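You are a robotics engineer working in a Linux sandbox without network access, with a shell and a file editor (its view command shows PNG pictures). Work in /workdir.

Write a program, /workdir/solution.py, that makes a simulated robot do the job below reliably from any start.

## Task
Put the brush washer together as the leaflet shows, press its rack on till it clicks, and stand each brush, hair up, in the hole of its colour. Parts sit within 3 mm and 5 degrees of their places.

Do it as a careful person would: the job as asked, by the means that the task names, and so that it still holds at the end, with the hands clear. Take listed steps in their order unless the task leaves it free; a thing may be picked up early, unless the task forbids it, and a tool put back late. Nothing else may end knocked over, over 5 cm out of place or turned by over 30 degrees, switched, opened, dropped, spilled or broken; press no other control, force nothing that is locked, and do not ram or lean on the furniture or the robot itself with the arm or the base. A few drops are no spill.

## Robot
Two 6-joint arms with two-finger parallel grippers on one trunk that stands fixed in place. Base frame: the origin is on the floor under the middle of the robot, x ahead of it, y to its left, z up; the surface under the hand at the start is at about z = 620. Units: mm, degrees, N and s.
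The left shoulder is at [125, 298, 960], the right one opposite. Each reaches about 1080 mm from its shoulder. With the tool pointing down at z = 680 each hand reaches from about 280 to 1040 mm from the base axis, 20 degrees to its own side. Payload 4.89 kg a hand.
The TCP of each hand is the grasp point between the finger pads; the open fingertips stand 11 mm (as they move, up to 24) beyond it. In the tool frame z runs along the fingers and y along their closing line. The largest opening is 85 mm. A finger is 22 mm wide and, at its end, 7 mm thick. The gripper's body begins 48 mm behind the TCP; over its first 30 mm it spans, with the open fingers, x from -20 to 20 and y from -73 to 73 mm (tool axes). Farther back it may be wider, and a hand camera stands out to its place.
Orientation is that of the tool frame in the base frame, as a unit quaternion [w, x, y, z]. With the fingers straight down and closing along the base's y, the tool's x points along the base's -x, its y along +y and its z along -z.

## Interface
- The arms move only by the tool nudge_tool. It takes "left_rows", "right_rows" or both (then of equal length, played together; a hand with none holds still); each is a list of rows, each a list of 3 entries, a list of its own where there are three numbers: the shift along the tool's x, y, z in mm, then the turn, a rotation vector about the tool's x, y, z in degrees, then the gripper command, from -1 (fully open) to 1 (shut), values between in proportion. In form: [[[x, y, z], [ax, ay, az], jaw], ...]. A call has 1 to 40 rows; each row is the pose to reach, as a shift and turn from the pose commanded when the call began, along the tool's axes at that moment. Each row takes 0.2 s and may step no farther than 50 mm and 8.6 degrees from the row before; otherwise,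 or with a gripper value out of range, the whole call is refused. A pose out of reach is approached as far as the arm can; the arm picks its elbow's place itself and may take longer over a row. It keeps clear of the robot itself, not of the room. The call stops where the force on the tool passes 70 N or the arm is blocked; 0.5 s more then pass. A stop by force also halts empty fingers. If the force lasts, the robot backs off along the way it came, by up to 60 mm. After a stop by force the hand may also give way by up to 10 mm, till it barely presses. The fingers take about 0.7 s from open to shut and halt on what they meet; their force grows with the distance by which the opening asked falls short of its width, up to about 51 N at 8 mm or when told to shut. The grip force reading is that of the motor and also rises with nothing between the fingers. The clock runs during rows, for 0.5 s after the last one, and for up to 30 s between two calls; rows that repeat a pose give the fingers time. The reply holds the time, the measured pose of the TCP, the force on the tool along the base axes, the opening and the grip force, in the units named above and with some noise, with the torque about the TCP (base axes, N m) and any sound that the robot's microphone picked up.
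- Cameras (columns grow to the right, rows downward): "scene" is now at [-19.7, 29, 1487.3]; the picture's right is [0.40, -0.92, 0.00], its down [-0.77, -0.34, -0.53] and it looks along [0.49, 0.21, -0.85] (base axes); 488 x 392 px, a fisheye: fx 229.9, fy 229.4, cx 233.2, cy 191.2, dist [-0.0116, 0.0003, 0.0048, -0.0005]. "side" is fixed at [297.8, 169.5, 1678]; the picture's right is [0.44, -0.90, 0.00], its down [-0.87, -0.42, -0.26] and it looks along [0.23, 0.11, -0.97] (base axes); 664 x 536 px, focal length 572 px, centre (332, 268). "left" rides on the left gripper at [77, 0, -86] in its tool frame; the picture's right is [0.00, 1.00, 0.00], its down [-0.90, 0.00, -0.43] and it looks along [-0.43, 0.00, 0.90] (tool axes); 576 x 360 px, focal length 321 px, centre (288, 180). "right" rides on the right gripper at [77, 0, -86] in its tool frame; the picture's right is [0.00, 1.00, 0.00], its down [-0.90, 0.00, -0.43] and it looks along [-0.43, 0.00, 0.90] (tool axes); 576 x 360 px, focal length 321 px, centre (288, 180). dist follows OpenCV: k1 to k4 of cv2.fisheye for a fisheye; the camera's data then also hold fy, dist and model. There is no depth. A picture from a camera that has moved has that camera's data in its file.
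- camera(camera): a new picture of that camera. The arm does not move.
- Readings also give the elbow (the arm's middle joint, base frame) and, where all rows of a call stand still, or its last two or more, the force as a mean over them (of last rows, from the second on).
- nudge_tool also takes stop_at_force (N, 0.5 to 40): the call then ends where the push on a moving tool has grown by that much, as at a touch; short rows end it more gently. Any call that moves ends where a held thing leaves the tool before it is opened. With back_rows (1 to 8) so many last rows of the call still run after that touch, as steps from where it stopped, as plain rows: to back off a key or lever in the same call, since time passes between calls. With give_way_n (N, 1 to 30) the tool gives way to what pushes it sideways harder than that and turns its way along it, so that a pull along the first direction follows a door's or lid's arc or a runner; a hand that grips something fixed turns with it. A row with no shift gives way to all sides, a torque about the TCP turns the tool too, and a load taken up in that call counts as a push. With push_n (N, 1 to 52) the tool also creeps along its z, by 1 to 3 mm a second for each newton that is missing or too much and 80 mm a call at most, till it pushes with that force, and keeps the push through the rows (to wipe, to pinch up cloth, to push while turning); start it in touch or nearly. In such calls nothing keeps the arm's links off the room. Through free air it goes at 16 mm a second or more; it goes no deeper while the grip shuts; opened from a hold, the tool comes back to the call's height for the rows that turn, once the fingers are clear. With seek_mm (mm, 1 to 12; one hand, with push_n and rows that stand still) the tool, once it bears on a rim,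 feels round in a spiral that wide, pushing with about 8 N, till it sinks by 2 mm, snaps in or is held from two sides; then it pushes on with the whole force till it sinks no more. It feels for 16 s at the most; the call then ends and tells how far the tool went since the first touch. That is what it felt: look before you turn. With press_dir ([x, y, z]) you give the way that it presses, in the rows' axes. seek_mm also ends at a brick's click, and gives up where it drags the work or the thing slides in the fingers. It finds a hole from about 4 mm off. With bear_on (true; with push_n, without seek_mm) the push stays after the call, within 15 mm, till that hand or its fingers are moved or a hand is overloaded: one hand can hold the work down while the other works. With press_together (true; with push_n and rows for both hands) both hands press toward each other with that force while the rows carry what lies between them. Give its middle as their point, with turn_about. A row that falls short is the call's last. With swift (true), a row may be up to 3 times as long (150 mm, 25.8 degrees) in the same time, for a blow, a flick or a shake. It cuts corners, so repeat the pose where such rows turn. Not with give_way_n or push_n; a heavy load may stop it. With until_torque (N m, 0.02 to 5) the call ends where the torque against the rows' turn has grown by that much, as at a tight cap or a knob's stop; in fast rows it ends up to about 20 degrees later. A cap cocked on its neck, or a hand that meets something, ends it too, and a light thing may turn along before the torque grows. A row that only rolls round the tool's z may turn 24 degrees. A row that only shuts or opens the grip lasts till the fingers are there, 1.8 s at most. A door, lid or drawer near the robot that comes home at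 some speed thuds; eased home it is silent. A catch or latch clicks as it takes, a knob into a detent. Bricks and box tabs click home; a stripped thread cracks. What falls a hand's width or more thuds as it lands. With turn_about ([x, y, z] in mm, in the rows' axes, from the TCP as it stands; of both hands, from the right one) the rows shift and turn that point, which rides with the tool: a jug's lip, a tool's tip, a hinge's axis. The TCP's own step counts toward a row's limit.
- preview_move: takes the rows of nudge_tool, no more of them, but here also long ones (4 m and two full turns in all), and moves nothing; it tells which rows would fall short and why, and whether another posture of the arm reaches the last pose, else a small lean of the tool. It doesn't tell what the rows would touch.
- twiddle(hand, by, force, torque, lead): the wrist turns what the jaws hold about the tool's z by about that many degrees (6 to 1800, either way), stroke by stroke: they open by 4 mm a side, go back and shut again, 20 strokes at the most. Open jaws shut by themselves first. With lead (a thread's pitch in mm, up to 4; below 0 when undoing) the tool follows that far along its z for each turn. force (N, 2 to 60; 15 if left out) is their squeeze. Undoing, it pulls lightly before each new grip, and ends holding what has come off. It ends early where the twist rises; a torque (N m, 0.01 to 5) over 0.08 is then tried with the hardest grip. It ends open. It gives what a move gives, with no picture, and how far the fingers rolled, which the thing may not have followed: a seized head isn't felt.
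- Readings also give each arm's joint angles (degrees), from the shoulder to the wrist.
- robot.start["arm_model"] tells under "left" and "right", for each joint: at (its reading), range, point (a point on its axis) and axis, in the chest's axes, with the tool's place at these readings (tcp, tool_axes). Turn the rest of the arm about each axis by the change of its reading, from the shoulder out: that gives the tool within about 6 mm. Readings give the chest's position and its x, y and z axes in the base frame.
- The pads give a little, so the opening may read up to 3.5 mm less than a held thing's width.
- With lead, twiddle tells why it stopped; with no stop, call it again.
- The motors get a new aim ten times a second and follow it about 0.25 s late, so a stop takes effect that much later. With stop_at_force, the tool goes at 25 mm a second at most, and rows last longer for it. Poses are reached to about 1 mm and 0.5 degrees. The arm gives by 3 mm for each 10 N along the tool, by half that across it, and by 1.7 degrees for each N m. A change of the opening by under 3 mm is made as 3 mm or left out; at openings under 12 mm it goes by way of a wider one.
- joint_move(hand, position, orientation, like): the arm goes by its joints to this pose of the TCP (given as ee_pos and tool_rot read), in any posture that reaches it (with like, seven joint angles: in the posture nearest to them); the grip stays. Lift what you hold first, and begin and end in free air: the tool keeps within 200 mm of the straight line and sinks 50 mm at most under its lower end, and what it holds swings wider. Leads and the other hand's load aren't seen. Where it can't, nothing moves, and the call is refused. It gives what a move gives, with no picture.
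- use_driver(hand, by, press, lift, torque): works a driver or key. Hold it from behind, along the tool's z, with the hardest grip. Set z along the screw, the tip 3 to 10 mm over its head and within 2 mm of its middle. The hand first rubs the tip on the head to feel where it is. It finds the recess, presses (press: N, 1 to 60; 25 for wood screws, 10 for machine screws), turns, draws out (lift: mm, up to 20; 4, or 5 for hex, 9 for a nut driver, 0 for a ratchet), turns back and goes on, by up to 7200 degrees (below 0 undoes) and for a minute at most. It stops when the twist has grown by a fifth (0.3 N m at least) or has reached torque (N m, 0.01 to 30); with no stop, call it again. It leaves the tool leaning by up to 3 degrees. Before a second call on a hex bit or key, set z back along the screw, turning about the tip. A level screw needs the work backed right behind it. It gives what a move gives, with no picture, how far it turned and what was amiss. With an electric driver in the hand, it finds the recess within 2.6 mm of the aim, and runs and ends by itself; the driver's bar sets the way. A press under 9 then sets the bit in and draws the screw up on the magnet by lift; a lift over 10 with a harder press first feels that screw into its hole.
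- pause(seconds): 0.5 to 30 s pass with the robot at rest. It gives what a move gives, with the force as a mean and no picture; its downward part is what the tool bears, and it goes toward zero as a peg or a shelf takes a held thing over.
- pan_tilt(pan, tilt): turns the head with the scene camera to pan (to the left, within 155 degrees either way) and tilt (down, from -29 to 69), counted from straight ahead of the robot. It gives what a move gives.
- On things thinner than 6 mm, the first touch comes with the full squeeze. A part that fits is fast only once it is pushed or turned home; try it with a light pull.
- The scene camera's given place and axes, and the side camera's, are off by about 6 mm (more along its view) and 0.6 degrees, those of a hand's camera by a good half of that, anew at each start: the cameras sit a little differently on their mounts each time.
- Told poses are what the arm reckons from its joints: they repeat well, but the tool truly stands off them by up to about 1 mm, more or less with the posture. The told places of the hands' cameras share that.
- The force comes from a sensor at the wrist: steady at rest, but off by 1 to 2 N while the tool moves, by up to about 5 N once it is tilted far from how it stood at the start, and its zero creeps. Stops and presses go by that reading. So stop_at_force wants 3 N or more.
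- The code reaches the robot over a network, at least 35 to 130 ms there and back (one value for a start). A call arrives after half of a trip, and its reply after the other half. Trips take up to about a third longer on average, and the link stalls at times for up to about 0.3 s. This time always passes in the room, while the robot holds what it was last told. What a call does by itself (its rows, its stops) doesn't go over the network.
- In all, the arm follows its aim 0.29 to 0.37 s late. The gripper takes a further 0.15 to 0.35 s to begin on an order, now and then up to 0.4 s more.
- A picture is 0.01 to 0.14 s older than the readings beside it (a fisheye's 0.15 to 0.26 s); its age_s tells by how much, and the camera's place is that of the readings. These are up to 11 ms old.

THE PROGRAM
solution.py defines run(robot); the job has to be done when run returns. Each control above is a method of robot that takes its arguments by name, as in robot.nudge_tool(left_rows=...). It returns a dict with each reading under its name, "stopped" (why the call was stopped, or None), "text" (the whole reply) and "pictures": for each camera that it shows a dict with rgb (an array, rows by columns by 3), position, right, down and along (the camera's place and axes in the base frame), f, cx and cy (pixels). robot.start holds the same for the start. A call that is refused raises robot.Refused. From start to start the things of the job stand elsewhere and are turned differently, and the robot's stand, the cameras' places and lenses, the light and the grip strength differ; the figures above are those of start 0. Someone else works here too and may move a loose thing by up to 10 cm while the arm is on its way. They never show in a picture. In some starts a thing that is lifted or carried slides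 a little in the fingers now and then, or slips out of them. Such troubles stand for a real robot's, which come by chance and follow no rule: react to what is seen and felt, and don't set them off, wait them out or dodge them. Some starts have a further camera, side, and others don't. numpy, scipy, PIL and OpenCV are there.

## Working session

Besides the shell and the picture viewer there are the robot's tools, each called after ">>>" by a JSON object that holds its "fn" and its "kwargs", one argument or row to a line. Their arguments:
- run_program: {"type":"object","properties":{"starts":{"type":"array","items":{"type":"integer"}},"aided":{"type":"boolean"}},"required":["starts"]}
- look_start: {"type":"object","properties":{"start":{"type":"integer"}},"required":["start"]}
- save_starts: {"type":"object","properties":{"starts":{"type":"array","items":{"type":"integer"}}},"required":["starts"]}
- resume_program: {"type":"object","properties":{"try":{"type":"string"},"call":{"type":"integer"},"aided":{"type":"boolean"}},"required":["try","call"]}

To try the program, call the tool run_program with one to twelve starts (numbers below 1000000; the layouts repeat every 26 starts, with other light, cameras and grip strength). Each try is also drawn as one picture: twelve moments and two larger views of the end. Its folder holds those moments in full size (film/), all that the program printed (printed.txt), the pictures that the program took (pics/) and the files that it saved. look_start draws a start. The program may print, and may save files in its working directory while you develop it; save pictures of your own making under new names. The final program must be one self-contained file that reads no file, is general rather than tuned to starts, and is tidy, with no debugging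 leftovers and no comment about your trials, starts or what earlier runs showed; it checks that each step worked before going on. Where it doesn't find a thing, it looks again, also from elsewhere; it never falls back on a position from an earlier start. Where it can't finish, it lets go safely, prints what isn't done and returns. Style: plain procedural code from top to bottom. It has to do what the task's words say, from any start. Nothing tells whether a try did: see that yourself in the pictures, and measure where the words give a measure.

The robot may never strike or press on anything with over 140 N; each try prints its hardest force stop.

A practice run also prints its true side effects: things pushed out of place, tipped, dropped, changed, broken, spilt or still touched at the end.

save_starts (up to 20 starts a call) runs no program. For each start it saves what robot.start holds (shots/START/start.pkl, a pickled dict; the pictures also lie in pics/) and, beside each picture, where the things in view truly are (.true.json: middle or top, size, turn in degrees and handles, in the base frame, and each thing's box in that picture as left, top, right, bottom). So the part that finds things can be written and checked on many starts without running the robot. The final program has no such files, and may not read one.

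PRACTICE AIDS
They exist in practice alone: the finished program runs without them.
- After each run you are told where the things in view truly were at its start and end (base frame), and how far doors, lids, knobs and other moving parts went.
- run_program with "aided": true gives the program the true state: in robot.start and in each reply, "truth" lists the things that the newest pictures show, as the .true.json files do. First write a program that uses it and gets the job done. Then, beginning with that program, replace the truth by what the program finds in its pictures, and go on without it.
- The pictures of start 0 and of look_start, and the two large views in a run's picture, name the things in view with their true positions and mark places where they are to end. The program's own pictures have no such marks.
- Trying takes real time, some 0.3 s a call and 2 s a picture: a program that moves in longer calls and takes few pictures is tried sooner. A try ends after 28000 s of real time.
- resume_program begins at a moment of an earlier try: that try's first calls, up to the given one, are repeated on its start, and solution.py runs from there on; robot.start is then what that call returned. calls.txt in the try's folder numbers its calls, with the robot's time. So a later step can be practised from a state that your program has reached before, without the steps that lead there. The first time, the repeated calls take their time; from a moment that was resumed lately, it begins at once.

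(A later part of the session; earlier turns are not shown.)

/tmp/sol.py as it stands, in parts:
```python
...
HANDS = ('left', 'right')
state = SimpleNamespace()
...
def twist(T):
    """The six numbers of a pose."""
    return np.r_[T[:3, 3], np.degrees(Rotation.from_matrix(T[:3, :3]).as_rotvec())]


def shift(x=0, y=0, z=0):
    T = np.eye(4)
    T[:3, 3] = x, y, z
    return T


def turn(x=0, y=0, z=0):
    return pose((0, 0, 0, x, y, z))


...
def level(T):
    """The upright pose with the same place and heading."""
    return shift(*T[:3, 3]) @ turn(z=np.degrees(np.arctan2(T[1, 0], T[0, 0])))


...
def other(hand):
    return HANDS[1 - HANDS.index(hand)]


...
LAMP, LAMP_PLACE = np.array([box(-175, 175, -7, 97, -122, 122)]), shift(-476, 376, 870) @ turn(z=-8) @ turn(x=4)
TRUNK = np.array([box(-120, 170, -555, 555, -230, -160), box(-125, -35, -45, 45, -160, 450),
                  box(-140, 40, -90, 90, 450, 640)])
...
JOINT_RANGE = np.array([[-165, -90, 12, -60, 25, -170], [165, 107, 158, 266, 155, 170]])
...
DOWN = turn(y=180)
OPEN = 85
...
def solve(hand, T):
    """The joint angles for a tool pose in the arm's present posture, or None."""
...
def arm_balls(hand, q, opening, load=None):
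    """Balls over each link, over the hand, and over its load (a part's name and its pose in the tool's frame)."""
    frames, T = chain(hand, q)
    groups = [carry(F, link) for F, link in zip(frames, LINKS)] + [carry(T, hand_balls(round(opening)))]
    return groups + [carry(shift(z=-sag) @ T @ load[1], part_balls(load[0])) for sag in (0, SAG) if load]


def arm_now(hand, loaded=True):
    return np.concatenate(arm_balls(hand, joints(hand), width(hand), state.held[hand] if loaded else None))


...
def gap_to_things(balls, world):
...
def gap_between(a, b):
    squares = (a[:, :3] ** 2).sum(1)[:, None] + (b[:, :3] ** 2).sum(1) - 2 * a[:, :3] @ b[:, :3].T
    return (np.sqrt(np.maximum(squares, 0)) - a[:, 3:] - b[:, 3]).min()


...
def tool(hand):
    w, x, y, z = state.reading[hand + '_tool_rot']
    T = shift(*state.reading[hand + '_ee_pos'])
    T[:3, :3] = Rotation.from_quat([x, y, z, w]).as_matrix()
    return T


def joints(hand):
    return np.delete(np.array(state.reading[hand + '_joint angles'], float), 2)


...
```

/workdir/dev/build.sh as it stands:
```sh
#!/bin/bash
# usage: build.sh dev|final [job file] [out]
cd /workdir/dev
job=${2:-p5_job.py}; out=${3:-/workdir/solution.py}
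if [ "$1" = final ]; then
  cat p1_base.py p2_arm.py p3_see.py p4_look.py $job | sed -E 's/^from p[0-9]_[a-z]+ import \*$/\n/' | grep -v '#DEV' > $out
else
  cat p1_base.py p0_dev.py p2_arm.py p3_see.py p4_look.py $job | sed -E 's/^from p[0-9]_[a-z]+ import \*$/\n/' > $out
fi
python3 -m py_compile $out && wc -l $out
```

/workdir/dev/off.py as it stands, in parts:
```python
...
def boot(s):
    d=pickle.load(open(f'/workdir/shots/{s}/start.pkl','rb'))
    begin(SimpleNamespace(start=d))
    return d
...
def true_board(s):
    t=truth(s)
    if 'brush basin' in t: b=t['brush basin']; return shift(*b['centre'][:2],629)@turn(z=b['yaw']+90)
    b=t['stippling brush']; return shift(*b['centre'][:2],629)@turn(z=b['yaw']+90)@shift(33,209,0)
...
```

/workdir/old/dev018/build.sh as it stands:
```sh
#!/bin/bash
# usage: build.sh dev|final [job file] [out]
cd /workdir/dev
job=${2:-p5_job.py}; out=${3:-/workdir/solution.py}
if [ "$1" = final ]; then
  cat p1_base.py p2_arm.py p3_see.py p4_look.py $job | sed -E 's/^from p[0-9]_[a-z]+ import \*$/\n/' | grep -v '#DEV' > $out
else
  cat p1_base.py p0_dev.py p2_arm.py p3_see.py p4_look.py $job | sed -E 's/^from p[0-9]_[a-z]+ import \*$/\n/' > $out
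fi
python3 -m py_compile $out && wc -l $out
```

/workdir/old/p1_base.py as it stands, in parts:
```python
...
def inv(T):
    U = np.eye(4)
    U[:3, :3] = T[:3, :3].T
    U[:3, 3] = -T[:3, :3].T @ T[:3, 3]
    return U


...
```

```bash
cd /workdir && cat dev/p5_job.py
```

```text
from p4_look import *
# ---------------------------------------------------------------- choosing grips

PINCHES = {   # a point that the fingertips reach past, the axis along which they close, the width there, and a cost
    'long divider': [((x, 0, z), 'y', 4, cost) for x in (-35, 35) for z, cost in ((45, 0), (60, 1))]
                    + [((x, 0, z), 'x', 30, 1) for x in (-35, 35) for z in (71, 75)]
                    + [((0, y, 32.4), 'z', 65, 0) for y in (-2.1, 2.1)],
    'short divider': [((x, 0, z), 'y', 4, cost) for x, z, cost in ((0, 45, 0), (0, 60, 1), (-28, 40, 1), (28, 40, 1))]
                     + [((0, 0, z), 'x', 30, 1) for z in (71, 75)]
                     + [((x, y, 32.4), 'z', 65, 0) for x in (-30, 30) for y in (-2.1, 2.1)],
    'scrub plate': [((0, 26.4, z), axis, span, cost + (z - 45) / 15) for z in (45, 55, 65)
                    for axis, span, cost in (('y', 6, 0), ('x', 28, 0.5))]
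                   + [((x, y, 3), 'z', 6, 2) for x in (-50, 50) for y in (-30, 30)],
    'comb': [((x, 0, 13), 'y', 8, abs(x) / 40) for x in (-55, -35, -18, 0, 18, 35, 55)]
            + [((x, 0, 15), 'z', 30, abs(x) / 100) for x in (-64, -18, 0, 18, 64)],
    'rack': [((x, 0, z), 'y', 34, abs(x) / 30 + (z - 35) / 15) for x in (-45, -25, 0, 25, 45) for z in (35, 48)]
            + [((x, 0, 31), 'z', 62, abs(x) / 50) for x in (-52, -26, 0, 26, 52)],
    **{name: [((0, 0, z), 'y', 10.5, abs(z - 110) / 30) for z in (80, 95, 110, 125)] for name in BRUSHES}}
ENTRY = {'long divider': 65, 'short divider': 65, 'scrub plate': 65, 'comb': 11, 'rack': 7,
         **dict.fromkeys(BRUSHES, RACK_TOP - HOLE_FLOOR)}   # how high over its seat a part begins to go in
STANDS = {'long divider': FLAT, 'short divider': FLAT, 'scrub plate': UPRIGHT, 'comb': ON_END, 'rack': UPRIGHT + ON_END,
          **dict.fromkeys(BRUSHES, ON_END[:1])}   # how a part is set down for its last grip
LIES = {'scrub plate': RESTS['scrub plate'], 'comb': UPRIGHT + [turn(x=100), turn(x=-100)], 'rack': FLAT}   # and before
STANDOFF, HOVER = 50, 40
ROOM_TO_LET_GO = 9
WORST = 25   # the highest cost of a move that is still made


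def pad_contact(name, G, span):
    """The area in which a pad meets a part, for a tool pose in the part's frame."""
    tip, areas = fingertip(span), []
    x, z = (grid.ravel() for grid in np.meshgrid(np.arange(-10.25, 11, 1.5), np.arange(tip - 0.75, tip - 37, -1.5)))
    for side in (-1, 1):
        points = apply(G, np.c_[x, np.full_like(x, side * (span / 2 - 0.7)), z])[:, None]
        areas.append(((points > SHAPES[name][:, 0]) & (points < SHAPES[name][:, 1])).all(2).any(1).sum() * 1.5 ** 2)
    return min(areas)


@lru_cache(None)
def grips(name):
    """The ways to hold a part: the tool's pose in the part's frame, the width, the opening on approach, a cost."""
    axes, found = {'x': turn(z=90), 'y': np.eye(4), 'z': turn(x=90)}, []
    reaches = [(0, 16), (0, 11), (0, 7), (0, 3.5)] + [(corner, depth) for corner in (-11, 11) for depth in (12, 6, 2)]
    for (point, axis, span, cost), angle, (corner, depth) in itertools.product(PINCHES[name], range(0, 360, 9), reaches):
        G = shift(*point) @ axes[axis] @ DOWN @ turn(y=angle) @ shift(corner, 0, depth - fingertip(span))
        area = pad_contact(name, G, span)
        if area > 6 and (corner == 0 or angle % 90):
            cost += (16 - depth) / 6 + abs(corner) / 7 + max(45 / np.sqrt(area) - 3, 0)
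            for flipped, room in itertools.product((G, G @ turn(z=180)), (18, 9)):
                overhang = max(apply(inv(flipped), lattice(SHAPES[name]))[..., 0].max() - 65, 0)
                found.append(SimpleNamespace(pose=flipped, width=span, opening=min(span + room, OPEN),
                                             cost=cost + (room < 18) / 2 + overhang / 50))
    return found


def slant(T):
    """How far a tool pose is from pointing straight down."""
    return np.degrees(np.arccos(np.clip(-T[2, 2], -1, 1)))


def leaning(T):
    """A cost for a tool pose that does not point straight down."""
    return (slant(T) / 35) ** 2 if slant(T) < 62 and abs(T[2, 1]) < 0.7 else np.inf


def tightness(hand, checks):
    """A cost for little room around the arm. Each check is a tool pose, an opening, a load and the surroundings."""
    cost = 0
    for T, opening, load, world in checks:
        q = solve(hand, T)
        gap = clearance(hand, q, opening, load, world, state.parked[other(hand)])
        if gap < 0.3:
            return np.inf
        cost = max(cost, 3 / gap + strain(hand, q))
    return cost


def placing_cost(hand, name, grip, T, rise, full, bare):
    """The cost of lowering a part to a pose and letting go. The surroundings are given with and without it there."""
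    P, opening = T @ grip.pose, min(grip.width + ROOM_TO_LET_GO, OPEN)
    checks = [(P @ shift(z=-back), opening, None, full) for back in (0, STANDOFF / 2, STANDOFF)]
    return tightness(hand, checks + [(shift(z=rise) @ P, grip.width, (name, inv(grip.pose)), bare)])


def seats(name):
    """The poses in which a part may end, each with a cost."""
    if name in BRUSHES:
        hole = state.places['rack'] @ shift(BRUSHES[name], 0, HOLE_FLOOR)
        return [(hole @ turn(z=90 + roll), 0 if roll % 180 == 0 else 4) for roll in range(0, 360, 30)]
    return [(state.places['basin'] @ SEATS[name] @ turn(z=roll), 0) for roll in (0, 180)[:1 + (name in REVERSIBLE)]]


def seat_planner(name):
    """Gives a function that tells, for a hand and a grip, the cost of its best seat and that seat's number."""
    options, bare, known = seats(name), surroundings(without=[name]), {}
    worlds = [surroundings(more={name: seat}) for seat, _ in options]

    def best_seat(hand, grip):
        key = hand, grip.pose.tobytes()
        if key not in known:
            costs = [(cost, n) for n, (seat, cost) in enumerate(options) if slant(seat @ grip.pose) < 75]
            known[key] = next(cheapest(costs, lambda n: placing_cost(
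                hand, name, grip, options[n][0], ENTRY[name] + HOVER, worlds[n], bare)), (np.inf, None))
        return known[key]

    return best_seat


def suitable_grips(name, T, attitudes):
    """The grips that suit a part both at a pose and in one of the attitudes, with their costs, the cheapest first."""
    costs = [(grip.cost + leaning(T @ grip.pose) + min(leaning(A @ grip.pose) for A in attitudes), grip)
             for grip in grips(name) if T[2, :3] @ grip.pose[:3, 2] < 0]
    return sorted((entry for entry in costs if entry[0] < WORST), key=lambda entry: entry[0])


def pick_options(name, T, attitudes, onward, patience):
    """Yields the cost, the hand and the grip of the ways to pick up a part at a pose.

    It is to be set down in one of the attitudes, at a cost that the onward function tells.
    """
    full, bare = surroundings(more={name: T}), surroundings(without=[name])
    waiting = {hand: 0 if is_home(other(hand)) else 0.3 for hand in HANDS}
    options = [(cost + waiting[hand] + state.random.uniform(0, 2 * state.troubles), (hand, grip))
               for cost, grip in suitable_grips(name, T, attitudes) for hand in HANDS]

    def extra(option):
        hand, grip = option
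        P = T @ grip.pose
        checks = [(P @ shift(z=-back), grip.opening, None, full) for back in (0, STANDOFF / 2, STANDOFF)]
        checks += [(shift(z=rise) @ P, grip.width, None, bare) for rise in (0, STANDOFF)]
        cost = tightness(hand, checks)
        return cost if cost == np.inf else cost + onward(hand, grip)[0]

    return cheapest(options, extra, patience)


def free_places(name, attitudes):
    """Poses in which a part can rest on the board or the table, near where it is and near the basin, with costs."""
    here, bare, spots, found = centre(name, things(None)[name]), surroundings(without=[name]), [], []
    for x, y in itertools.product(range(-125, 451, 25), range(-450, 451, 25)):
        on_board = (np.abs([x, y]) < BOARD[0, 1, :2]).all()
        F = state.board @ shift(x, y, 0 if on_board else -BOARD_THICKNESS)
        low, high = (gap_to_things(carry(F, np.array([[0, 0, z, 0]])), bare) for z in (25, 90))
        if low > 24:
            detour = np.linalg.norm(F[:2, 3] - here[:2]) / 200 + np.hypot(x, y) / 400
            spots.append((detour + (90 - high) / 20 + (not on_board), on_board, F))
    for cost, on_board, F in sorted(spots, key=lambda entry: entry[0])[:90:3]:
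        for attitude, yaw in itertools.product(attitudes, range(0, 360, 30)):
            T = F @ turn(z=yaw) @ resting(name, attitude)
            corners = apply(inv(state.board) @ T, lattice(SHAPES[name]))[..., :2]
            low, high = BOARD[0 if on_board else 1, :, :2]
            if ((corners > low + 6) & (corners < high - 6)).all():
                found.append((cost, T))
    return [(cost, T) for cost, T in found if gap_to_things(carry(shift(z=12) @ T, part_balls(name)), bare) > 9]


def stand_planner(name, attitudes, onward):
    """Gives a function that tells, for a hand and a grip, the cost of a good place to set a part down, and that pose."""
    places, bare, known = free_places(name, attitudes), surroundings(without=[name]), {}

    def best_stand(hand, grip):
        def extra(n):
            T = places[n][1]
            if solve(hand, T @ grip.pose) is None:
                return np.inf
            cost = placing_cost(hand, name, grip, T, HOVER, surroundings(more={name: T}), bare)
            if cost < np.inf and n not in known:
                known[n] = onward(T)
            return cost + known.get(n, 0)

        options = sorted((cost, n) for n, (cost, T) in enumerate(places) if slant(T @ grip.pose) < 70)
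        cost, n = next(cheapest(options[:150], extra, 6), (np.inf, None))
        return cost, None if n is None else places[n][1]

    return best_stand


def planners(name):
    """Yields the attitudes in which a part is set down next, with their planner: for no new grip, for one, for two."""
    def leads_on(attitude, later, onward):
        return any(onward(hand, grip)[0] < np.inf for _, grip in suitable_grips(name, attitude, later) for hand in HANDS)

    stage = UPRIGHT, seat_planner(name)
    for table in (STANDS, LIES):
        yield stage
        attitudes = [attitude for attitude in table.get(name, []) if leads_on(attitude, *stage)]
        if not attitudes:
            return
        stage = attitudes, stand_planner(name, attitudes, lambda T, then=stage: next(
            pick_options(name, T, *then, 3), [np.inf])[0])
    yield stage


def ways_to_pick(name):
    """Yields a few ways to pick up a part: first those that take it straight to its place."""
    for stage, patience in zip(planners(name), (40, 8, 2)):
        yield from itertools.islice(pick_options(name, state.places[name], *stage, patience), 4)


# ---------------------------------------------------------------- taking and letting go

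def holder_of(name):
    return next((hand for hand, load in state.held.items() if load and load[0] == name), None)


def grip_of(hand):
    return SimpleNamespace(pose=inv(state.held[hand][1]), width=state.spans[hand])


def take(hand, name, grip):
    """Comes up to a part, looks once more, grips it and lifts it. False if the hand cannot get there."""
    go_home(other(hand))
    set_fingers(hand, grip.opening)
    if not travel(hand, state.places[name] @ grip.pose @ shift(z=-STANDOFF)):
        return False
    rest()
    result = fit(name, state.places[name], [snap(hand)], (1.5, 1.5, 1, 0.5, 0.5, 0.7))
    if result.share < 0.55 and result.weight > 4:
        raise Trouble(f'the {name} was no longer where it had been')
    goal, stroke = result.pose @ grip.pose, fingertip(grip.width) - fingertip(grip.opening)
    on_floor = gap_to_things(carry(goal, hand_balls(round(grip.width))), surroundings(without=[name])) < 1.8
    if not move(hand, goal @ shift(z=-STANDOFF)) and not move(hand, goal @ shift(z=-4), 5, stop_at_force=6):
        if move(hand, goal @ shift(z=on_floor * (stroke + 3)), 0.7, stop_at_force=4):
            move(hand, tool(hand) @ shift(z=-stroke - 0.5))
        log('arrived', twist(inv(goal) @ tool(hand))) #DEV
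        if apart(tool(hand), goal)[0] < stroke + 4:
            set_fingers(hand, 0)
    if abs(width(hand) - grip.width + 0.5) > 2.5 or state.opening[hand]:
        set_fingers(hand, grip.opening)
        move(hand, goal @ shift(z=-STANDOFF))
        raise Trouble(f'the {name} was not gripped')
    error = twist(inv(goal) @ tool(hand)) * [1, 0, 1, 0, 1, 0]
    state.held[hand], state.spans[hand] = (name, inv(grip.pose @ pose(error))), width(hand)
    del state.places[name]
    stopped = move(hand, shift(z=STANDOFF) @ state.aim[hand], 5, stop_at_force=30)
    if stopped:
        raise Trouble(f'the {name} could not be lifted: {stopped}')
    return True


def let_go(hand):
    """Takes the push off, opens the fingers a little and draws them back."""
    name, H = state.held[hand]
    move(hand, tool(hand))
    state.places[name], state.held[hand] = tool(hand) @ H, None
    set_fingers(hand, min(state.spans[hand] + ROOM_TO_LET_GO, OPEN))
    move(hand, state.aim[hand] @ shift(z=-STANDOFF), 8)


def fetch(name):
    """Picks a part up, if possible so that it can go straight to its place."""
    for cost, (hand, grip) in ways_to_pick(name):
        log('pick', name, hand, float(cost), twist(grip.pose), grip.opening) #DEV
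        if take(hand, name, grip):
            return
    raise Trouble(f'there was no way to pick up the {name}')


def post_watcher(hand, poses):
    """Has the other hand look at a held part from the side, clear of these tool poses. Gives the cameras that see it."""
    name, flat = state.held[hand][0], np.cross(tool(hand)[:3, 1], [0, 0, 1])
    angles = [q for q in (solve(hand, T) for T in poses) if q is not None]
    keep_out = [np.concatenate(arm_balls(hand, q, width(hand) + ROOM_TO_LET_GO)) for q in angles]
    points = np.r_[points_on(name), points_on(name) - [0, 0, 30]]
    seen = look([other(hand)], points, 270, 38, [flat, -flat], name, keep_out)
    return [hand, other(hand)] if seen else [hand]


def check_hold(hand, views):
    """Sees how a part lies between the fingers, where it can slide and turn. The hand's own view comes first.

    False if the part could not be made out.
    """
    name, H = state.held[hand]
    frame = views[0].holder
    result = fit(name, frame @ H, views, (1.5, 0.4, 1.5, 0.3, 1, 0.3), frame)
    if result.share < 0.88:
        down = -frame[2, :3] * [1, 0, 1]
        slid = [frame @ shift(*sag * down) @ turn(y=angle) @ H for sag in (0, 12, 24) for angle in (0, -15, 15, -30, 30)]
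        wide = max((fit(name, T, views, (6, 0.7, 6, 0.4, 6, 0.4), frame) for T in slid), key=lambda result: result.merit)
        result = wide if wide.share > result.share + 0.05 else result
    log('hold?', name, float(result.share), float(result.weight)) #DEV
    if result.share < 0.6:
        return False
    if name == 'rack':
        result.pose = max(lookalikes(name, result.pose), key=lambda T: ring_match(T, views))
    state.held[hand] = name, inv(result.views[0].holder) @ result.pose
    log('hold', name, twist(state.held[hand][1] @ inv(H))) #DEV
    return True


def set_down(hand, T):
    """Lowers a held part to a resting pose until it touches, and lets go."""
    name = state.held[hand][0]

    def over(height):
        return shift(z=height) @ T @ inv(state.held[hand][1])

    make_room(hand)
    if not travel(hand, over(HOVER)):
        raise Trouble(f'the {name} could not be brought to a free place')
    rest()
    check_hold(hand, [snap(hand)])
    if not move(hand, over(HOVER)) and not move(hand, over(5), 5, stop_at_force=5):
        move(hand, over(-12), 0.7, stop_at_force=4)
    log('stood', twist(inv(T) @ tool(hand) @ state.held[hand][1])) #DEV
    let_go(hand)


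def put_aside(hand):
    """Sets a held part down at a free place: in a way that it can rest in, or else turned as it is held."""
    name = state.held[hand][0]
    as_held = things(None)[name].copy()
    as_held[:3, 3] = 0
    for attitudes in (STANDS[name] + LIES.get(name, []), [as_held]):
        T = stand_planner(name, attitudes, lambda T: 0)(hand, grip_of(hand))[1]
        if T is not None:
            return set_down(hand, T)
    raise Trouble(f'there was no free place for the {name}')


# ---------------------------------------------------------------- putting parts in

def is_seated(name):
    """Whether a part was last seen in its place. A brush may lean in its hole, and the rack may still need pressing."""
    if name not in state.places:
        return False
    errors = [twist(inv(seat) @ state.places[name]) for seat, _ in seats(name)]
    log('seated?', name, min(errors, key=np.linalg.norm)) #DEV
    if name in BRUSHES:
        butt, mouth = apply(inv(seats(name)[0][0]) @ state.places[name], [[0, 0, 0], [0, 0, ENTRY[name]]])
        return np.hypot(*mouth[:2]) < 5 and abs(butt[2]) < 15 and slant(state.places[name] @ DOWN) < 8
    return any((np.abs(error) < (2.7, 2.7, 4.5 if name == 'rack' else 2.7, 4, 4, 4)).all() for error in errors)


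def put_in(hand, name, number):
    base, entry = 'rack' if name in BRUSHES else 'basin', ENTRY[name]
    doubt = 12 if entry > 30 else 4   # a part that seems to stop within this of its seat is let go and then looked at

    def seat():
        return seats(name)[number][0]

    def over(height):
        return seat() @ shift(z=height) @ inv(state.held[hand][1])

    def offset():
        return twist(inv(seat()) @ tool(hand) @ state.held[hand][1])

    def lower(height, step, limit):
        return move(hand, shift(z=height - offset()[2]) @ state.aim[hand], step, stop_at_force=limit)

    def watch():
        rest()
        if not check_hold(hand, refit_washer(base, [snap(camera) for camera in cameras])):
            raise Trouble(f'the {name} could not be made out in the hand')
        log('offset', offset()) #DEV

    go_home(other(hand))
    if not travel(hand, over(entry + HOVER)):
        raise Trouble(f'the {name} could not be brought over its place')
    cameras = post_watcher(hand, [over(entry), over(0), over(0) @ shift(z=-STANDOFF)])
    watch()
    for _ in range(4):
        if move(hand, over(max(entry + 6, offset()[2]))) or move(hand, over(entry + 6), 5, stop_at_force=6):
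            raise Trouble(f'the {name} touched something over its place')
        watch()
        if np.abs(offset() - [0, 0, entry + 6, 0, 0, 0]).max() < 2.5:
            break
    move(hand, over(entry + 3), 1, stop_at_force=4)
    log('offset', offset()) #DEV
    if move(hand, over(entry - 4), 0.7, stop_at_force=4) and offset()[2] > entry - 3:
        log('entry', offset()) #DEV
        nudge(hand, [state.aim[hand]] * 2, push_n=8, seek_mm=3, press_dir=(-tool(hand)[2, :3]).tolist())
        log('sought', offset()) #DEV
    if offset()[2] > doubt:
        lower(doubt - 1, 4, 10)
    log('down', offset()) #DEV
    lower(-doubt, 0.7, 6)
    log('seated', offset()) #DEV
    if offset()[2] > doubt - 1:
        watch()
    if offset()[2] > doubt:
        raise Trouble(f'the {name} did not go in')
    let_go(hand)
    rest()
    result = fit(name, seat(), refit_washer(base, [snap(camera) for camera in cameras]), (2, 2, 4, 2, 2, 2))
    log('left', name, float(result.share), float(result.weight)) #DEV
    if result.share > 0.6:
        state.places[name] = result.pose
    else:
        inspect(name)


def press_rack():
    """Presses on the middle of the rack with shut fingers until it clicks."""
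    top, world = state.places['rack'] @ shift(z=RACK_TOP), surroundings()
    options = [(lean / 10 + (not is_home(other(hand))) + abs(yaw % 180 - 90) / 90,
                (hand, top @ turn(z=yaw) @ DOWN @ turn(y=lean * side) @ shift(z=-fingertip(0))))
               for hand in HANDS for yaw in range(0, 360, 90) for lean in (0, 8, 16) for side in (-1, 1)]
    ways_in = cheapest(options, lambda way: tightness(way[0], [(shift(z=up) @ way[1], 0, None, world) for up in (10, 40)]))
    for _, (hand, T) in itertools.islice(ways_in, 4):
        go_home(other(hand))
        set_fingers(hand, 0)
        if travel(hand, shift(z=30) @ T):
            move(hand, shift(z=-5) @ T, 2, stop_at_force=5)
            log('touch', twist(inv(T) @ tool(hand))) #DEV
            for push in (15, 30, 42, 52):
                if not state.clicked:
                    nudge(hand, [state.aim[hand]] * 10, push_n=push, press_dir=(-tool(hand)[2, :3]).tolist())
                    log('pressed', twist(inv(T) @ tool(hand))) #DEV
            move(hand, shift(z=30) @ T, 5)
            break
    if not state.clicked:
        raise Trouble('the rack did not click')
    state.places['rack'] = seats('rack')[0][0]


def advance(name):
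    """Takes a part one stage on: into the hand, to a place for a new grip, or into its seat."""
    hand = holder_of(name)
    if not hand:
        inspect(name)
        if not is_seated(name):
            survey([loose for loose in STEPS if loose in state.last_seen])
            fetch(name)
        return
    if name == 'rack':
        check_hold(hand, [snap(hand)])
    for regrips, (_, planner) in enumerate(planners(name)):
        cost, goal = planner(hand, grip_of(hand))
        if cost < WORST * (1 + regrips):
            log('goal', name, regrips, float(cost), twist(inv(state.board) @ goal) if regrips else goal) #DEV
            return set_down(hand, goal) if regrips else put_in(hand, name, goal)
    put_aside(hand)


def recover(name):
    """Gets the hands clear after a trouble. A part that keeps giving trouble is set down to be gripped anew."""
    for hand in HANDS:
        state.aim[hand] = tool(hand)
        rise(hand)
    if state.washer_lost:
        find_basin(HANDS)
    if holder_of(name) and state.troubles % 3 == 0:
        put_aside(holder_of(name))


def fit_part(name):
    """Works on a part until it has been seen in its place, starting over from where things are after a trouble."""
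    state.troubles, state.clicked, upset = 0, False, False
    for _ in range(30):
        try:
            if upset:
                recover(name)
            upset = False
            if not is_seated(name):
                advance(name)
            elif name == 'rack' and not state.clicked:
                press_rack()
            else:
                return state.done.append(name)
        except (Trouble, state.robot.Refused) as trouble:
            print(f'Trying again, since {trouble}.')
            log('TROUBLE', trouble) #DEV
            state.troubles, upset = state.troubles + 1, True
            if state.troubles == 10:
                break
    raise Trouble(f'the {name} could not be put in its place')


# ---------------------------------------------------------------- the job

def begin(robot):
    start = robot.start
    state.robot, state.reading, state.random = robot, start, np.random.default_rng(0)
    state.chest = shift(*start['chest position'])
    state.shoulders = {hand: state.chest @ shift(*start['arm_model'][hand]['point'][0]) for hand in HANDS}
    state.ranges = {hand: JOINT_RANGE.copy() for hand in HANDS}
    state.homes = {hand: joints(hand) for hand in HANDS}
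    state.parked = {hand: np.concatenate(arm_balls(hand, joints(hand), OPEN)) for hand in HANDS}
    state.backward = {hand: reaches_backward(joints(hand)) for hand in HANDS}
    state.mounts = {hand: inv(tool(hand)) @ told_eye(start['pictures'][hand]) for hand in HANDS}
    state.aim = {hand: tool(hand) for hand in HANDS}
    state.opening, state.held, state.spans = dict.fromkeys(HANDS, OPEN), dict.fromkeys(HANDS), {}
    state.places, state.last_seen, state.done, state.hue_counts, state.leaflet = {}, {}, [], {}, None
    state.searching, state.washer_lost, state.clicked, state.troubles = True, False, False, 0


def look_over():
    """Looks at the finished washer from several sides. Gives the parts that none of the looks shows in their places."""
    unseen, views = list(STEPS), []
    while unseen and len(views) < 4:
        views.append(look_at(HANDS, 'basin', views, distance=380, elevation=58))
        view = refit_washer('basin', views[-1:])
        fits = {name: fit(name, state.places[name], view, (1.5,) * 6) for name in unseen}
        log('over', [(name[:3], round(float(r.share), 2), round(r.weight)) for name, r in fits.items()]) #DEV
        unseen = [name for name in unseen if fits[name].share < 0.6 or fits[name].weight < 4]
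    return unseen


def clear_hands():
    """Sets down what is still held and takes both hands away from the work."""
    for hand in sorted(HANDS, key=lambda hand: bool(state.held[hand])) * 2:
        try:
            state.aim[hand] = tool(hand)
            rise(hand)
            if state.held[hand]:
                put_aside(hand)
            go_home(hand)
        except (Trouble, state.robot.Refused) as trouble:
            print(f'While clearing the hands, {trouble}.')


def run(robot):
    robot = counted(robot) #DEV
    begin(robot)
    try:
        get_bearings()
        for name in STEPS:
            log('=====', name) #DEV
            fit_part(name)
        left = look_over()
    except (Trouble, robot.Refused) as trouble:
        print(f'Stopping, since {trouble}.')
        left = [name for name in STEPS if name not in state.done]
    clear_hands()
    print('Not in place: ' + ', '.join(left) + '.' if left else 'The washer is assembled and the brushes stand in it.')
```

```bash
cd /workdir && cat dev/off.py dev/t_plan.py dev/why.py dev/t_drop.py dev/lg.sh dev/ed.py
```

```text
"""offline harness: from off import *"""
import sys,os,pickle,json,glob,time,subprocess
sys.path.insert(0,'/workdir/dev'); sys.path.insert(0,'/tmp')
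subprocess.run(['/workdir/dev/build.sh','dev','p5_job.py','/tmp/sol.py'],stdout=subprocess.DEVNULL)
from sol import *
import sol
from mont import mont
np.set_printoptions(precision=2,suppress=True,linewidth=200)
os.makedirs('/tmp/off',exist_ok=True); DEV['dir']='/tmp/off'
for f in glob.glob('/tmp/off/*'): os.remove(f)
def boot(s):
    d=pickle.load(open(f'/workdir/shots/{s}/start.pkl','rb'))
    begin(SimpleNamespace(start=d))
    return d
def truth(s):
    o={}
    for k in (s%26,s):
        for f in glob.glob(f'/workdir/shots/{k}/pics/*.true.json'):
            for t in json.load(open(f))['things']: o[t['name']]=t
    return o
def load(f):
    d=pickle.load(open(f,'rb')); state.reading=d['r']
    h=min(HANDS,key=lambda h:np.linalg.norm(np.array(d['r'][h+'_ee_pos'])-d['pic']['position']))
    return view_of(h,d['pic'])
ALL=list(range(26))+list(range(1001,1021))
def true_board(s):
    t=truth(s)
    if 'brush basin' in t: b=t['brush basin']; return shift(*b['centre'][:2],629)@turn(z=b['yaw']+90)
    b=t['stippling brush']; return shift(*b['centre'][:2],629)@turn(z=b['yaw']+90)@shift(33,209,0)
TRUE={'basin':'brush basin','comb':'wiper comb','rack':'brush rack','red brush':'flat wash brush','yellow brush':'stippling brush','green brush':'pointed brush'}
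def recall(run,c):
    cam,pic,keep=pickle.load(open(f'/workdir/runs/{run}/c{c:03d}.pkl','rb'))
    vars(state).update(keep); return view_of(cam,pic)
PAL={'grey':(200,200,200),'wood':(120,160,200),'red':(0,0,255),'yellow':(0,255,255),'blue':(255,0,0),'teal':(128,128,0),'green':(0,255,0)}
def masks(v):
    im=sum(v.colour[k][...,None]*np.uint8(c) for k,c in PAL.items()); im[v.robot>0]//=2
    return np.concatenate([cv2.rotate(np.uint8(255*(np.clip(v.rgb[:,:,::-1],0,255)/255)**.7),1),cv2.rotate(im,1)],1)
import sys; sys.path.insert(0,'/workdir/dev')
from off import *
def true_places(s):
    t=truth(s); P={'basin':true_board(s)}; B=P['basin']
    P['long divider']=B@shift(82,240,3)@turn(z=-90); P['short divider']=B@shift(-5,240,3)@turn(z=90)
    for n,y in (('yellow',-209),('red',-271),('green',-331)): P[n+' brush']=B@shift(-130,y,20)@turn(y=90)
    for n in ('scrub plate','comb','rack'):
        k=t.get(TRUE.get(n,n))
        if not k: continue
        if n=='rack': R=turn(z=k['yaw'])@turn(x=90)
        elif k['tilt']>45: R=turn(z=k['yaw']+90)@turn(x=100)
        else: R=turn(z=k['yaw']+90)
        P[n]=shift(*k['centre'])@R@shift(*-middle(n))
        if n=='rack': P[n]=shift(z=max(0,k['foot_top_z'][1]-(k['centre'][2]+17)))@P[n]
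    return P
def put(h,q):
    state.reading[h+'_joint angles']=np.insert(q,2,0); T=chain(h,q)[1]
    x,y,z,w=Rotation.from_matrix(T[:3,:3]).as_quat(); state.reading[h+'_tool_rot']=[w,x,y,z]; state.reading[h+'_ee_pos']=T[:3,3]; state.aim[h]=T
def setup(s):
    d=boot(s); state.board=true_board(s); state.reading=dict(d)
    state.places={'basin':state.board}
    for h in HANDS[::-1]: choose_home(h); put(h,state.homes[h])
    state.leaflet=scan_for_leaflet([view_of(h,d['pictures'][h]) for h in ('left','right','scene')])[0]
    state.places=true_places(s); state.searching=False
    for h in HANDS: put(h,state.homes[h])
def pidx(h): return next((k for k,q in enumerate(PARKING) if np.abs(q-state.homes[h]).max()<1e-6),'-')
if __name__=='__main__':
  for s in map(int,sys.argv[1:]):
    t0=time.time(); setup(s); o=['homes %s%s lim%d %.0fs'%(pidx('left'),pidx('right'),state.ranges['left'][1,1],time.time()-t0)]
    for name in STEPS:
        t0=time.time()
        if name in state.places:
            T=state.places[name]; r=None
            for lvl,(stage,pat) in enumerate(zip(planners(name),(40,8,2))):
                r=next(pick_options(name,T,*stage,pat),None)
                if r: break
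            if r:
                h,g=r[1]; c,S=stage[1](h,g); S=S if lvl else seats(name)[S][0]
                o.append('%s %s%s %.1f(%d/%d w%d)'%(name[:3],h[0],'+'*lvl,r[0],slant(T@g.pose),slant(S@g.pose),g.width))
            else: o.append(name+' NONE')
            if time.time()-t0>4: o[-1]+=' %.0fs'%(time.time()-t0)
        state.places[name]=seats(name)[0][0]
    print(s,' | '.join(o),flush=True)
import sys; sys.path.insert(0,'/workdir/dev')
from t_plan import *
from collections import Counter
def solids_named(without=(),more=None):
    places={n:T for n,T in {**state.places,**(more or {})}.items() if n not in without}
    S={'board':[(state.board,BOARD)],'room':[(state.board,ROOM)],'lamp':[(state.board@LAMP_PLACE,LAMP)],'trunk':[(state.chest,TRUNK)],'leaflet':leaflet_solids(),**{n:[(T,SHAPES[n])] for n,T in places.items()}}
    o={}
    for k,sl in S.items():
        fr=np.array([inv(T@shift(*b.mean(0))) for T,bs in sl for b in bs]); o[k]=(fr[:,:3].reshape(-1,4).T,np.concatenate([(bs[:,1]-bs[:,0])/2 for _,bs in sl]))
    return o
def why(hand,T,opening,W):
    q=solve(hand,T)
    if q is None: return -999,'ik'
    g=arm_balls(hand,q,opening); base,upper,fore,*outer=g; names=['upper','fore','w1','w2','hand']; parts=[upper[2:],fore,*outer]
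    c=[(gap_to_things(b,w),n+'-'+k) for n,b in zip(names,parts) for k,w in W.items()]
    c+=[(gap_between(np.concatenate(parts),state.parked[other(hand)]),'neighbour'),(gap_between(np.concatenate(outer),np.r_[base,upper[:-2]])+5,'self-base'),(gap_between(outer[2],fore)+10,'hand-fore')]
    return min(c)
import sys; sys.path.insert(0,'/workdir/dev')
from t_plan import *
rng=np.random.default_rng(int(sys.argv[1])); names=sys.argv[2].split(',')
def drop(name):
    home=centre(name,state.places[name]); bare=surroundings(without=[name])
    atts=[A for A in RESTS[name] if A is not UPRIGHT[0] or name in('rack','scrub plate')]
    if name in('comb','rack'): atts=[A for A in atts if A is not ON_END[0]]
    for k in range(2000):
        n=rng.integers(len(atts)); A=atts[n]
        d=rng.normal(0,35+k/20,2); c=apply(inv(state.board),home)[:2]+d
        on=(np.abs(c)<BOARD[0,1,:2]).all()
        T=state.board@shift(*c,0 if on else -9)@turn(z=rng.uniform(0,360))@resting(name,A)
        if c[0]>-190 and abs(c[1])<480 and gap_to_things(carry(shift(z=6)@T,part_balls(name)),bare)>1: return T,c,n
for s in map(int,sys.argv[3:]):
  setup(s)
  for name in STEPS:
    if name.split()[0] in names and name in state.places:
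      for rep in range(2):
        keep=state.places[name]; T,c,n=drop(name); state.places[name]=T; t0=time.time(); r=None
        for lvl,(stage,pat) in enumerate(zip(planners(name),(40,8,2))):
            r=next(pick_options(name,T,*stage,pat),None)
            if r: break
        if r:
            h,g=r[1]; print(s,name,c.round().astype(int),'att',n,'lvl',lvl,h,'%.1f'%r[0],'slant %d/%d'%(slant(T@g.pose),slant(g.pose)),'w',g.width,'area',pad_contact(name,g.pose,g.width),'%.0fs'%(time.time()-t0),flush=True)
        else: print(s,name,c.round().astype(int),'att',n,'NONE','%.0fs'%(time.time()-t0),flush=True)
        state.places[name]=keep
    state.places[name]=seats(name)[0][0]
#!/bin/bash
# usage: lg.sh run from [count]
grep -v "  fit \|snap [lrs]\|look \|spot \[\]" /workdir/runs/$1/log.txt | sed -n "/$2/,\$p" | grep -v "nudge.* {} .*[0-9.]\] $" | sed -E "s/\[ *-?[0-9]+\. +-?[0-9]+\. +-?[0-9]+\. +-?[0-9]+\. +-?[0-9]+\. +-?[0-9]+\.\] //; s/\{'stop_at_force': ([0-9]+)\}/F\1/; s/'press_dir': \[[^]]*\]//; s/ \(right hand\)| \(left hand\)//; s/: the force on the tool changed by as much as was asked.*//; s/ +/ /g" | cut -c1-${4:-200} | head -${3:-60}
def edit(p,*pairs):
    p='/workdir/dev/'+p; s=open(p).read()
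    for a,b in pairs:
        if isinstance(a,tuple):
            i=s.index(a[0]); j=s.index(a[1],i+1) if a[1] else len(s); s=s[:i]+b+s[j:]; continue
        assert s.count(a)==1,(p,a,s.count(a))
        s=s.replace(a,b)
    open(p,'w').write(s)
```

```bash
cd /workdir && ls shots/17/pics shots/19/pics shots/8/pics && python3 - <<'E'
import cv2,numpy as np
ims=[]
for s in (17,19,8,14):
    im=cv2.imread(f'shots/{s}/pics/000_scene.png'); ims.append(cv2.resize(im,None,fx=1.6,fy=1.6,interpolation=cv2.INTER_CUBIC))
h=min(i.shape[0] for i in ims); w=min(i.shape[1] for i in ims)
ims=[i[:h,:w] for i in ims]
cv2.imwrite('/tmp/m.png',np.concatenate([np.concatenate(ims[:2],1),np.concatenate(ims[2:],1)],0))
E
```

```text
shots/17/pics:
000_left.json
000_left.png
000_left.true.json
000_right.json
000_right.png
000_right.true.json
000_scene.json
000_scene.png
000_scene.true.json
000_side.json
000_side.png
000_side.true.json

shots/19/pics:
000_left.json
000_left.png
000_left.true.json
000_right.json
000_right.png
000_right.true.json
000_scene.json
000_scene.png
000_scene.true.json
000_side.json
000_side.png
000_side.true.json

shots/8/pics:
000_left.json
000_left.png
000_left.true.json
000_right.json
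000_right.png
000_right.true.json
000_scene.json
000_scene.png
000_scene.true.json
000_side.json
000_side.png
000_side.true.json
```

View /tmp/m.png

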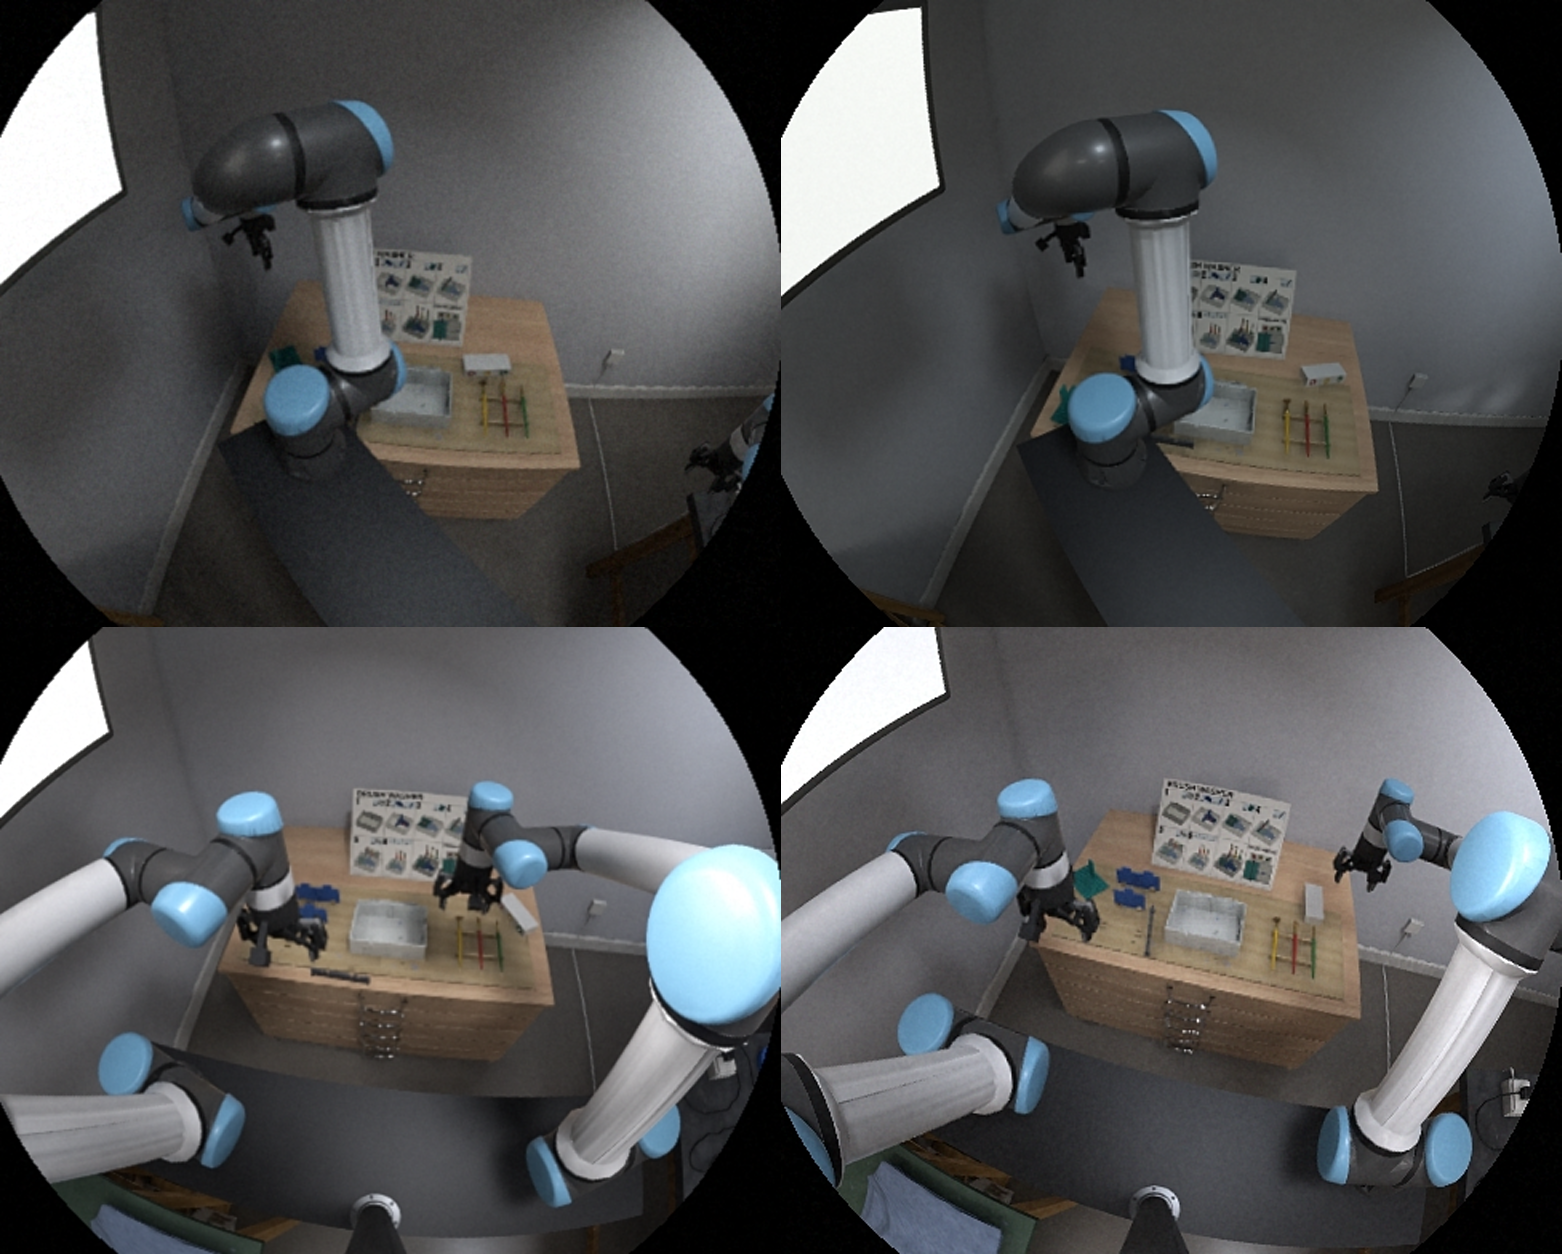

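```bash
cd /workdir && cat dev/x_pass.py; cat > dev/x1.py <<'E'
import sys; sys.path.insert(0,'/workdir/dev')
from t_plan import *
d=boot(8)
print(state.shoulders['left'][:3,3],state.shoulders['right'][:3,3])
print(d['arm_model']['left'])
for s in range(26):
    d=boot(s); B=true_board(s); print(s,twist(B)[[0,1,5]],(B@LAMP_PLACE)[:3,3],joints('left'))
E
timeout 200 python3 dev/x1.py
```

```text
from p3_see import *
def run(robot):
    start = robot.start
    state.robot, state.reading, state.random = counted(robot), start, np.random.default_rng(0)
    state.chest = shift(*start['chest position'])
    state.shoulders = {hand: state.chest @ shift(*start['arm_model'][hand]['point'][0]) for hand in HANDS}
    state.aim = {hand: tool(hand) for hand in HANDS}
    state.opening = dict.fromkeys(HANDS, OPEN); state.clicked=False
    def Q(s,l): 
        e=140-max(l,0)*0.9
        return np.array([s,l,e,l+e,90,s])
    def go(q,step):
        return follow('left',[chain('left',x)[1] for x in joint_line('left',joints('left'),q,step)])
    go(Q(8,-25),20)
    for l in range(-22,36,3):
        st=go(Q(8,l),4)
        print(l,joints('left'),remarks())
        if st or 'leant' in state.reading['text']:
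            go(Q(8,l-10),8); break
[ 59.9 420.  959.9] [  59.9 -420.   959.9]
{'at': [15.78, -20.99, 0.0, 130.04, 108.98, 90.01, 15.76], 'range': [[-170.0, 170.0], [-95.0, 112.0], [0.0, 0.0], [2.0, 164.0], [-66.0, 273.0], [-170.0, 170.0], [-175.0, 175.0]], 'point': [[60.0, 420.0, 0.0], [22.5, 287.2, 0.0], [22.5, 287.2, 0.0], [-88.4, 454.7, 396.8], [268.2, 353.9, 268.9], [233.6, 231.7, 268.9], [329.8, 204.6, 168.8]], 'axis': [[0.0, 0.0, -1.0], [0.2719, 0.9623, 0.0], [0.0, 0.0, 0.0], [0.2719, 0.9623, 0.0], [-0.2719, -0.9623, 0.0], [0.9623, -0.2719, -0.0012], [0.0011, -0.0004, 1.0]], 'slides': [False, False, False, False, False, False, False], 'tcp': [329.6, 204.6, 26.7], 'tool_axes': [[-1.0, 0.0003, 0.0011], [0.0003, 1.0, 0.0004], [-0.0011, 0.0004, -1.0]]}
0 [638. 200.   0.] [ 162.  576. 1499.] [-27.9   2.3 121.  123.3  90.  -27.9]
1 [638.   0.   0.] [ 162.  376. 1499.] [-155.2  -84.    19.   -65.    90.  -155.3]
2 [638. -50.   0.] [ 162.  326. 1499.] [-155.8  -90.4   27.7  -62.8   90.  -155.7]
3 [ 588. -100.    0.] [ 112.  276. 1499.] [  0.  -28.7 137.5 108.8  89.9   0.1]
4 [638.   0.   0.] [ 162.  376. 1499.] [-21.  -27.2 136.9 109.6  90.1 -21.1]
5 [ 638. -100.    0.] [ 162.  276. 1499.] [  0.7 -22.8 119.   96.1  90.    0.7]
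6 [638.   0.   0.] [ 162.  376. 1499.] [-21.  -27.4 136.9 109.6  90.  -21. ]
7 [738. 100.   0.] [ 262.  476. 1499.] [ -1.8  12.9 101.6 114.6  90.   -1.8]
8 [688.  50.   0.] [ 212.  426. 1499.] [ 15.8 -21.  130.  109.   90.   15.8]
9 [ 638. -100.    0.] [ 162.  276. 1499.] [-144.9  -93.    51.   -42.    90.  -145. ]
10 [638. 200.   0.] [ 162.  576. 1499.] [-18.8  16.6  97.8 114.4  90.  -18.8]
11 [ 638. -100.    0.] [ 162.  276. 1499.] [  0.6 -22.8 119.   96.1  89.9   0.8]
12 [638. -50.   0.] [ 162.  326. 1499.] [-20.9 -27.4 136.9 109.6  90.1 -20.8]
13 [738. 100.   0.] [ 262.  476. 1499.] [-10.2   1.1 116.6 117.7  90.  -10.1]
14 [688.  50.   0.] [ 212.  426. 1499.] [  0.  -28.6 137.5 108.9  90.    0. ]
15 [638. 200.   0.] [ 162.  576. 1499.] [-18.2  -3.2 119.9 116.7  90.  -18.3]
16 [415.55 488.12  45.  ] [-186.91  417.41 1499.  ] [-88.2   6.1 108.8 114.9  90.  -88.3]
17 [415.55 488.12  45.  ] [-186.91  417.41 1499.  ] [-88.4   8.5 109.1 117.6  90.  -88.4]
18 [638. 200.   0.] [ 162.  576. 1499.] [-18.3   1.4 124.6 126.   90.  -18.3]
19 [415.55 488.12  45.  ] [-186.91  417.41 1499.  ] [-88.3   7.9 110.5 118.4  90.1 -88.3]
20 [638.   0.   0.] [ 162.  376. 1499.] [-21.  -27.4 136.9 109.6  90.  -21. ]
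21 [638.   0.   0.] [ 162.  376. 1499.] [-20.9 -27.3 136.9 109.5  90.  -20.9]
22 [638. 200.   0.] [ 162.  576. 1499.] [-33.   11.1 119.7 130.6  90.  -33.1]
23 [738. 100.   0.] [ 262.  476. 1499.] [  1.3  -2.7 119.2 116.5  90.    1.3]
24 [638. -50.   0.] [ 162.  326. 1499.] [-20.9 -27.4 136.9 109.5  90.  -21. ]
25 [588.   0.   0.] [ 112.  376. 1499.] [-21.  -27.4 136.9 109.6  90.  -21. ]
```

```bash
cd /workdir
cat > dev/x_prev.py <<'E'
from p4_look import *
def run(robot):
    start = robot.start
    state.robot, state.reading, state.random = robot, start, np.random.default_rng(0)
    state.chest = shift(*start['chest position'])
    state.shoulders = {hand: state.chest @ shift(*start['arm_model'][hand]['point'][0]) for hand in HANDS}
    state.ranges = {hand: JOINT_RANGE.copy() for hand in HANDS}
    for h in HANDS: state.ranges[h][1,2]=163
    state.backward={h:False for h in HANDS}; state.held=dict.fromkeys(HANDS)
    b=TRUNK[:1]; W=(np.array([inv(state.chest@shift(*b[0].mean(0)))])[:,:3].reshape(-1,4).T,(b[:,1]-b[:,0])/2)
    rng=np.random.default_rng(1); n=0; out=[]
    while n<90:
        hand=HANDS[n%2]
        p=np.array([rng.uniform(330,420),rng.uniform(250,600) if hand=='left' else rng.uniform(-600,450),rng.uniform(640,700)])
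        R=turn(z=rng.uniform(0,360))@turn(y=rng.uniform(0,45)); R=R@turn(z=-twist(level(R))[5]+rng.uniform(-100,100))
        T=shift(*p)@R@DOWN
        poses=[shift(x=-6*k)@T for k in range(39)]
        rows=[]
        for P in poses:
            q=solve(hand,P)
            if q is None: break
            g=arm_balls(hand,q,OPEN); base,upper,fore,*outer=g
            rows.append([gap_to_things(x,W) for x in (upper[2:],fore,*outer)]+[gap_between(np.concatenate(g[1:]),arm_now(other(hand))),gap_between(np.concatenate(outer),np.r_[base,upper[:-2]]),gap_between(outer[2],fore),q[2]])
        rows=np.array(rows)
        if len(rows)<6 or rows[0,:7].min()<45 or rows[-1,:8].min()>10: continue
        n+=1
        steps=[twist(inv(tool(hand))@P).tolist() for P in poses[:len(rows)]]
        try: r=robot.preview_move(**{hand+'_rows':[[d[:3],d[3:],-1] for d in steps]})
        except robot.Refused as e: print('refused',e); continue
        out.append((hand,rows,r['text']))
        if n<5: print(r['text'])
    import pickle; pickle.dump(out,open('prev.pkl','wb'))
E
dev/build.sh dev x_prev.py
```

```text
1278 /workdir/solution.py
```

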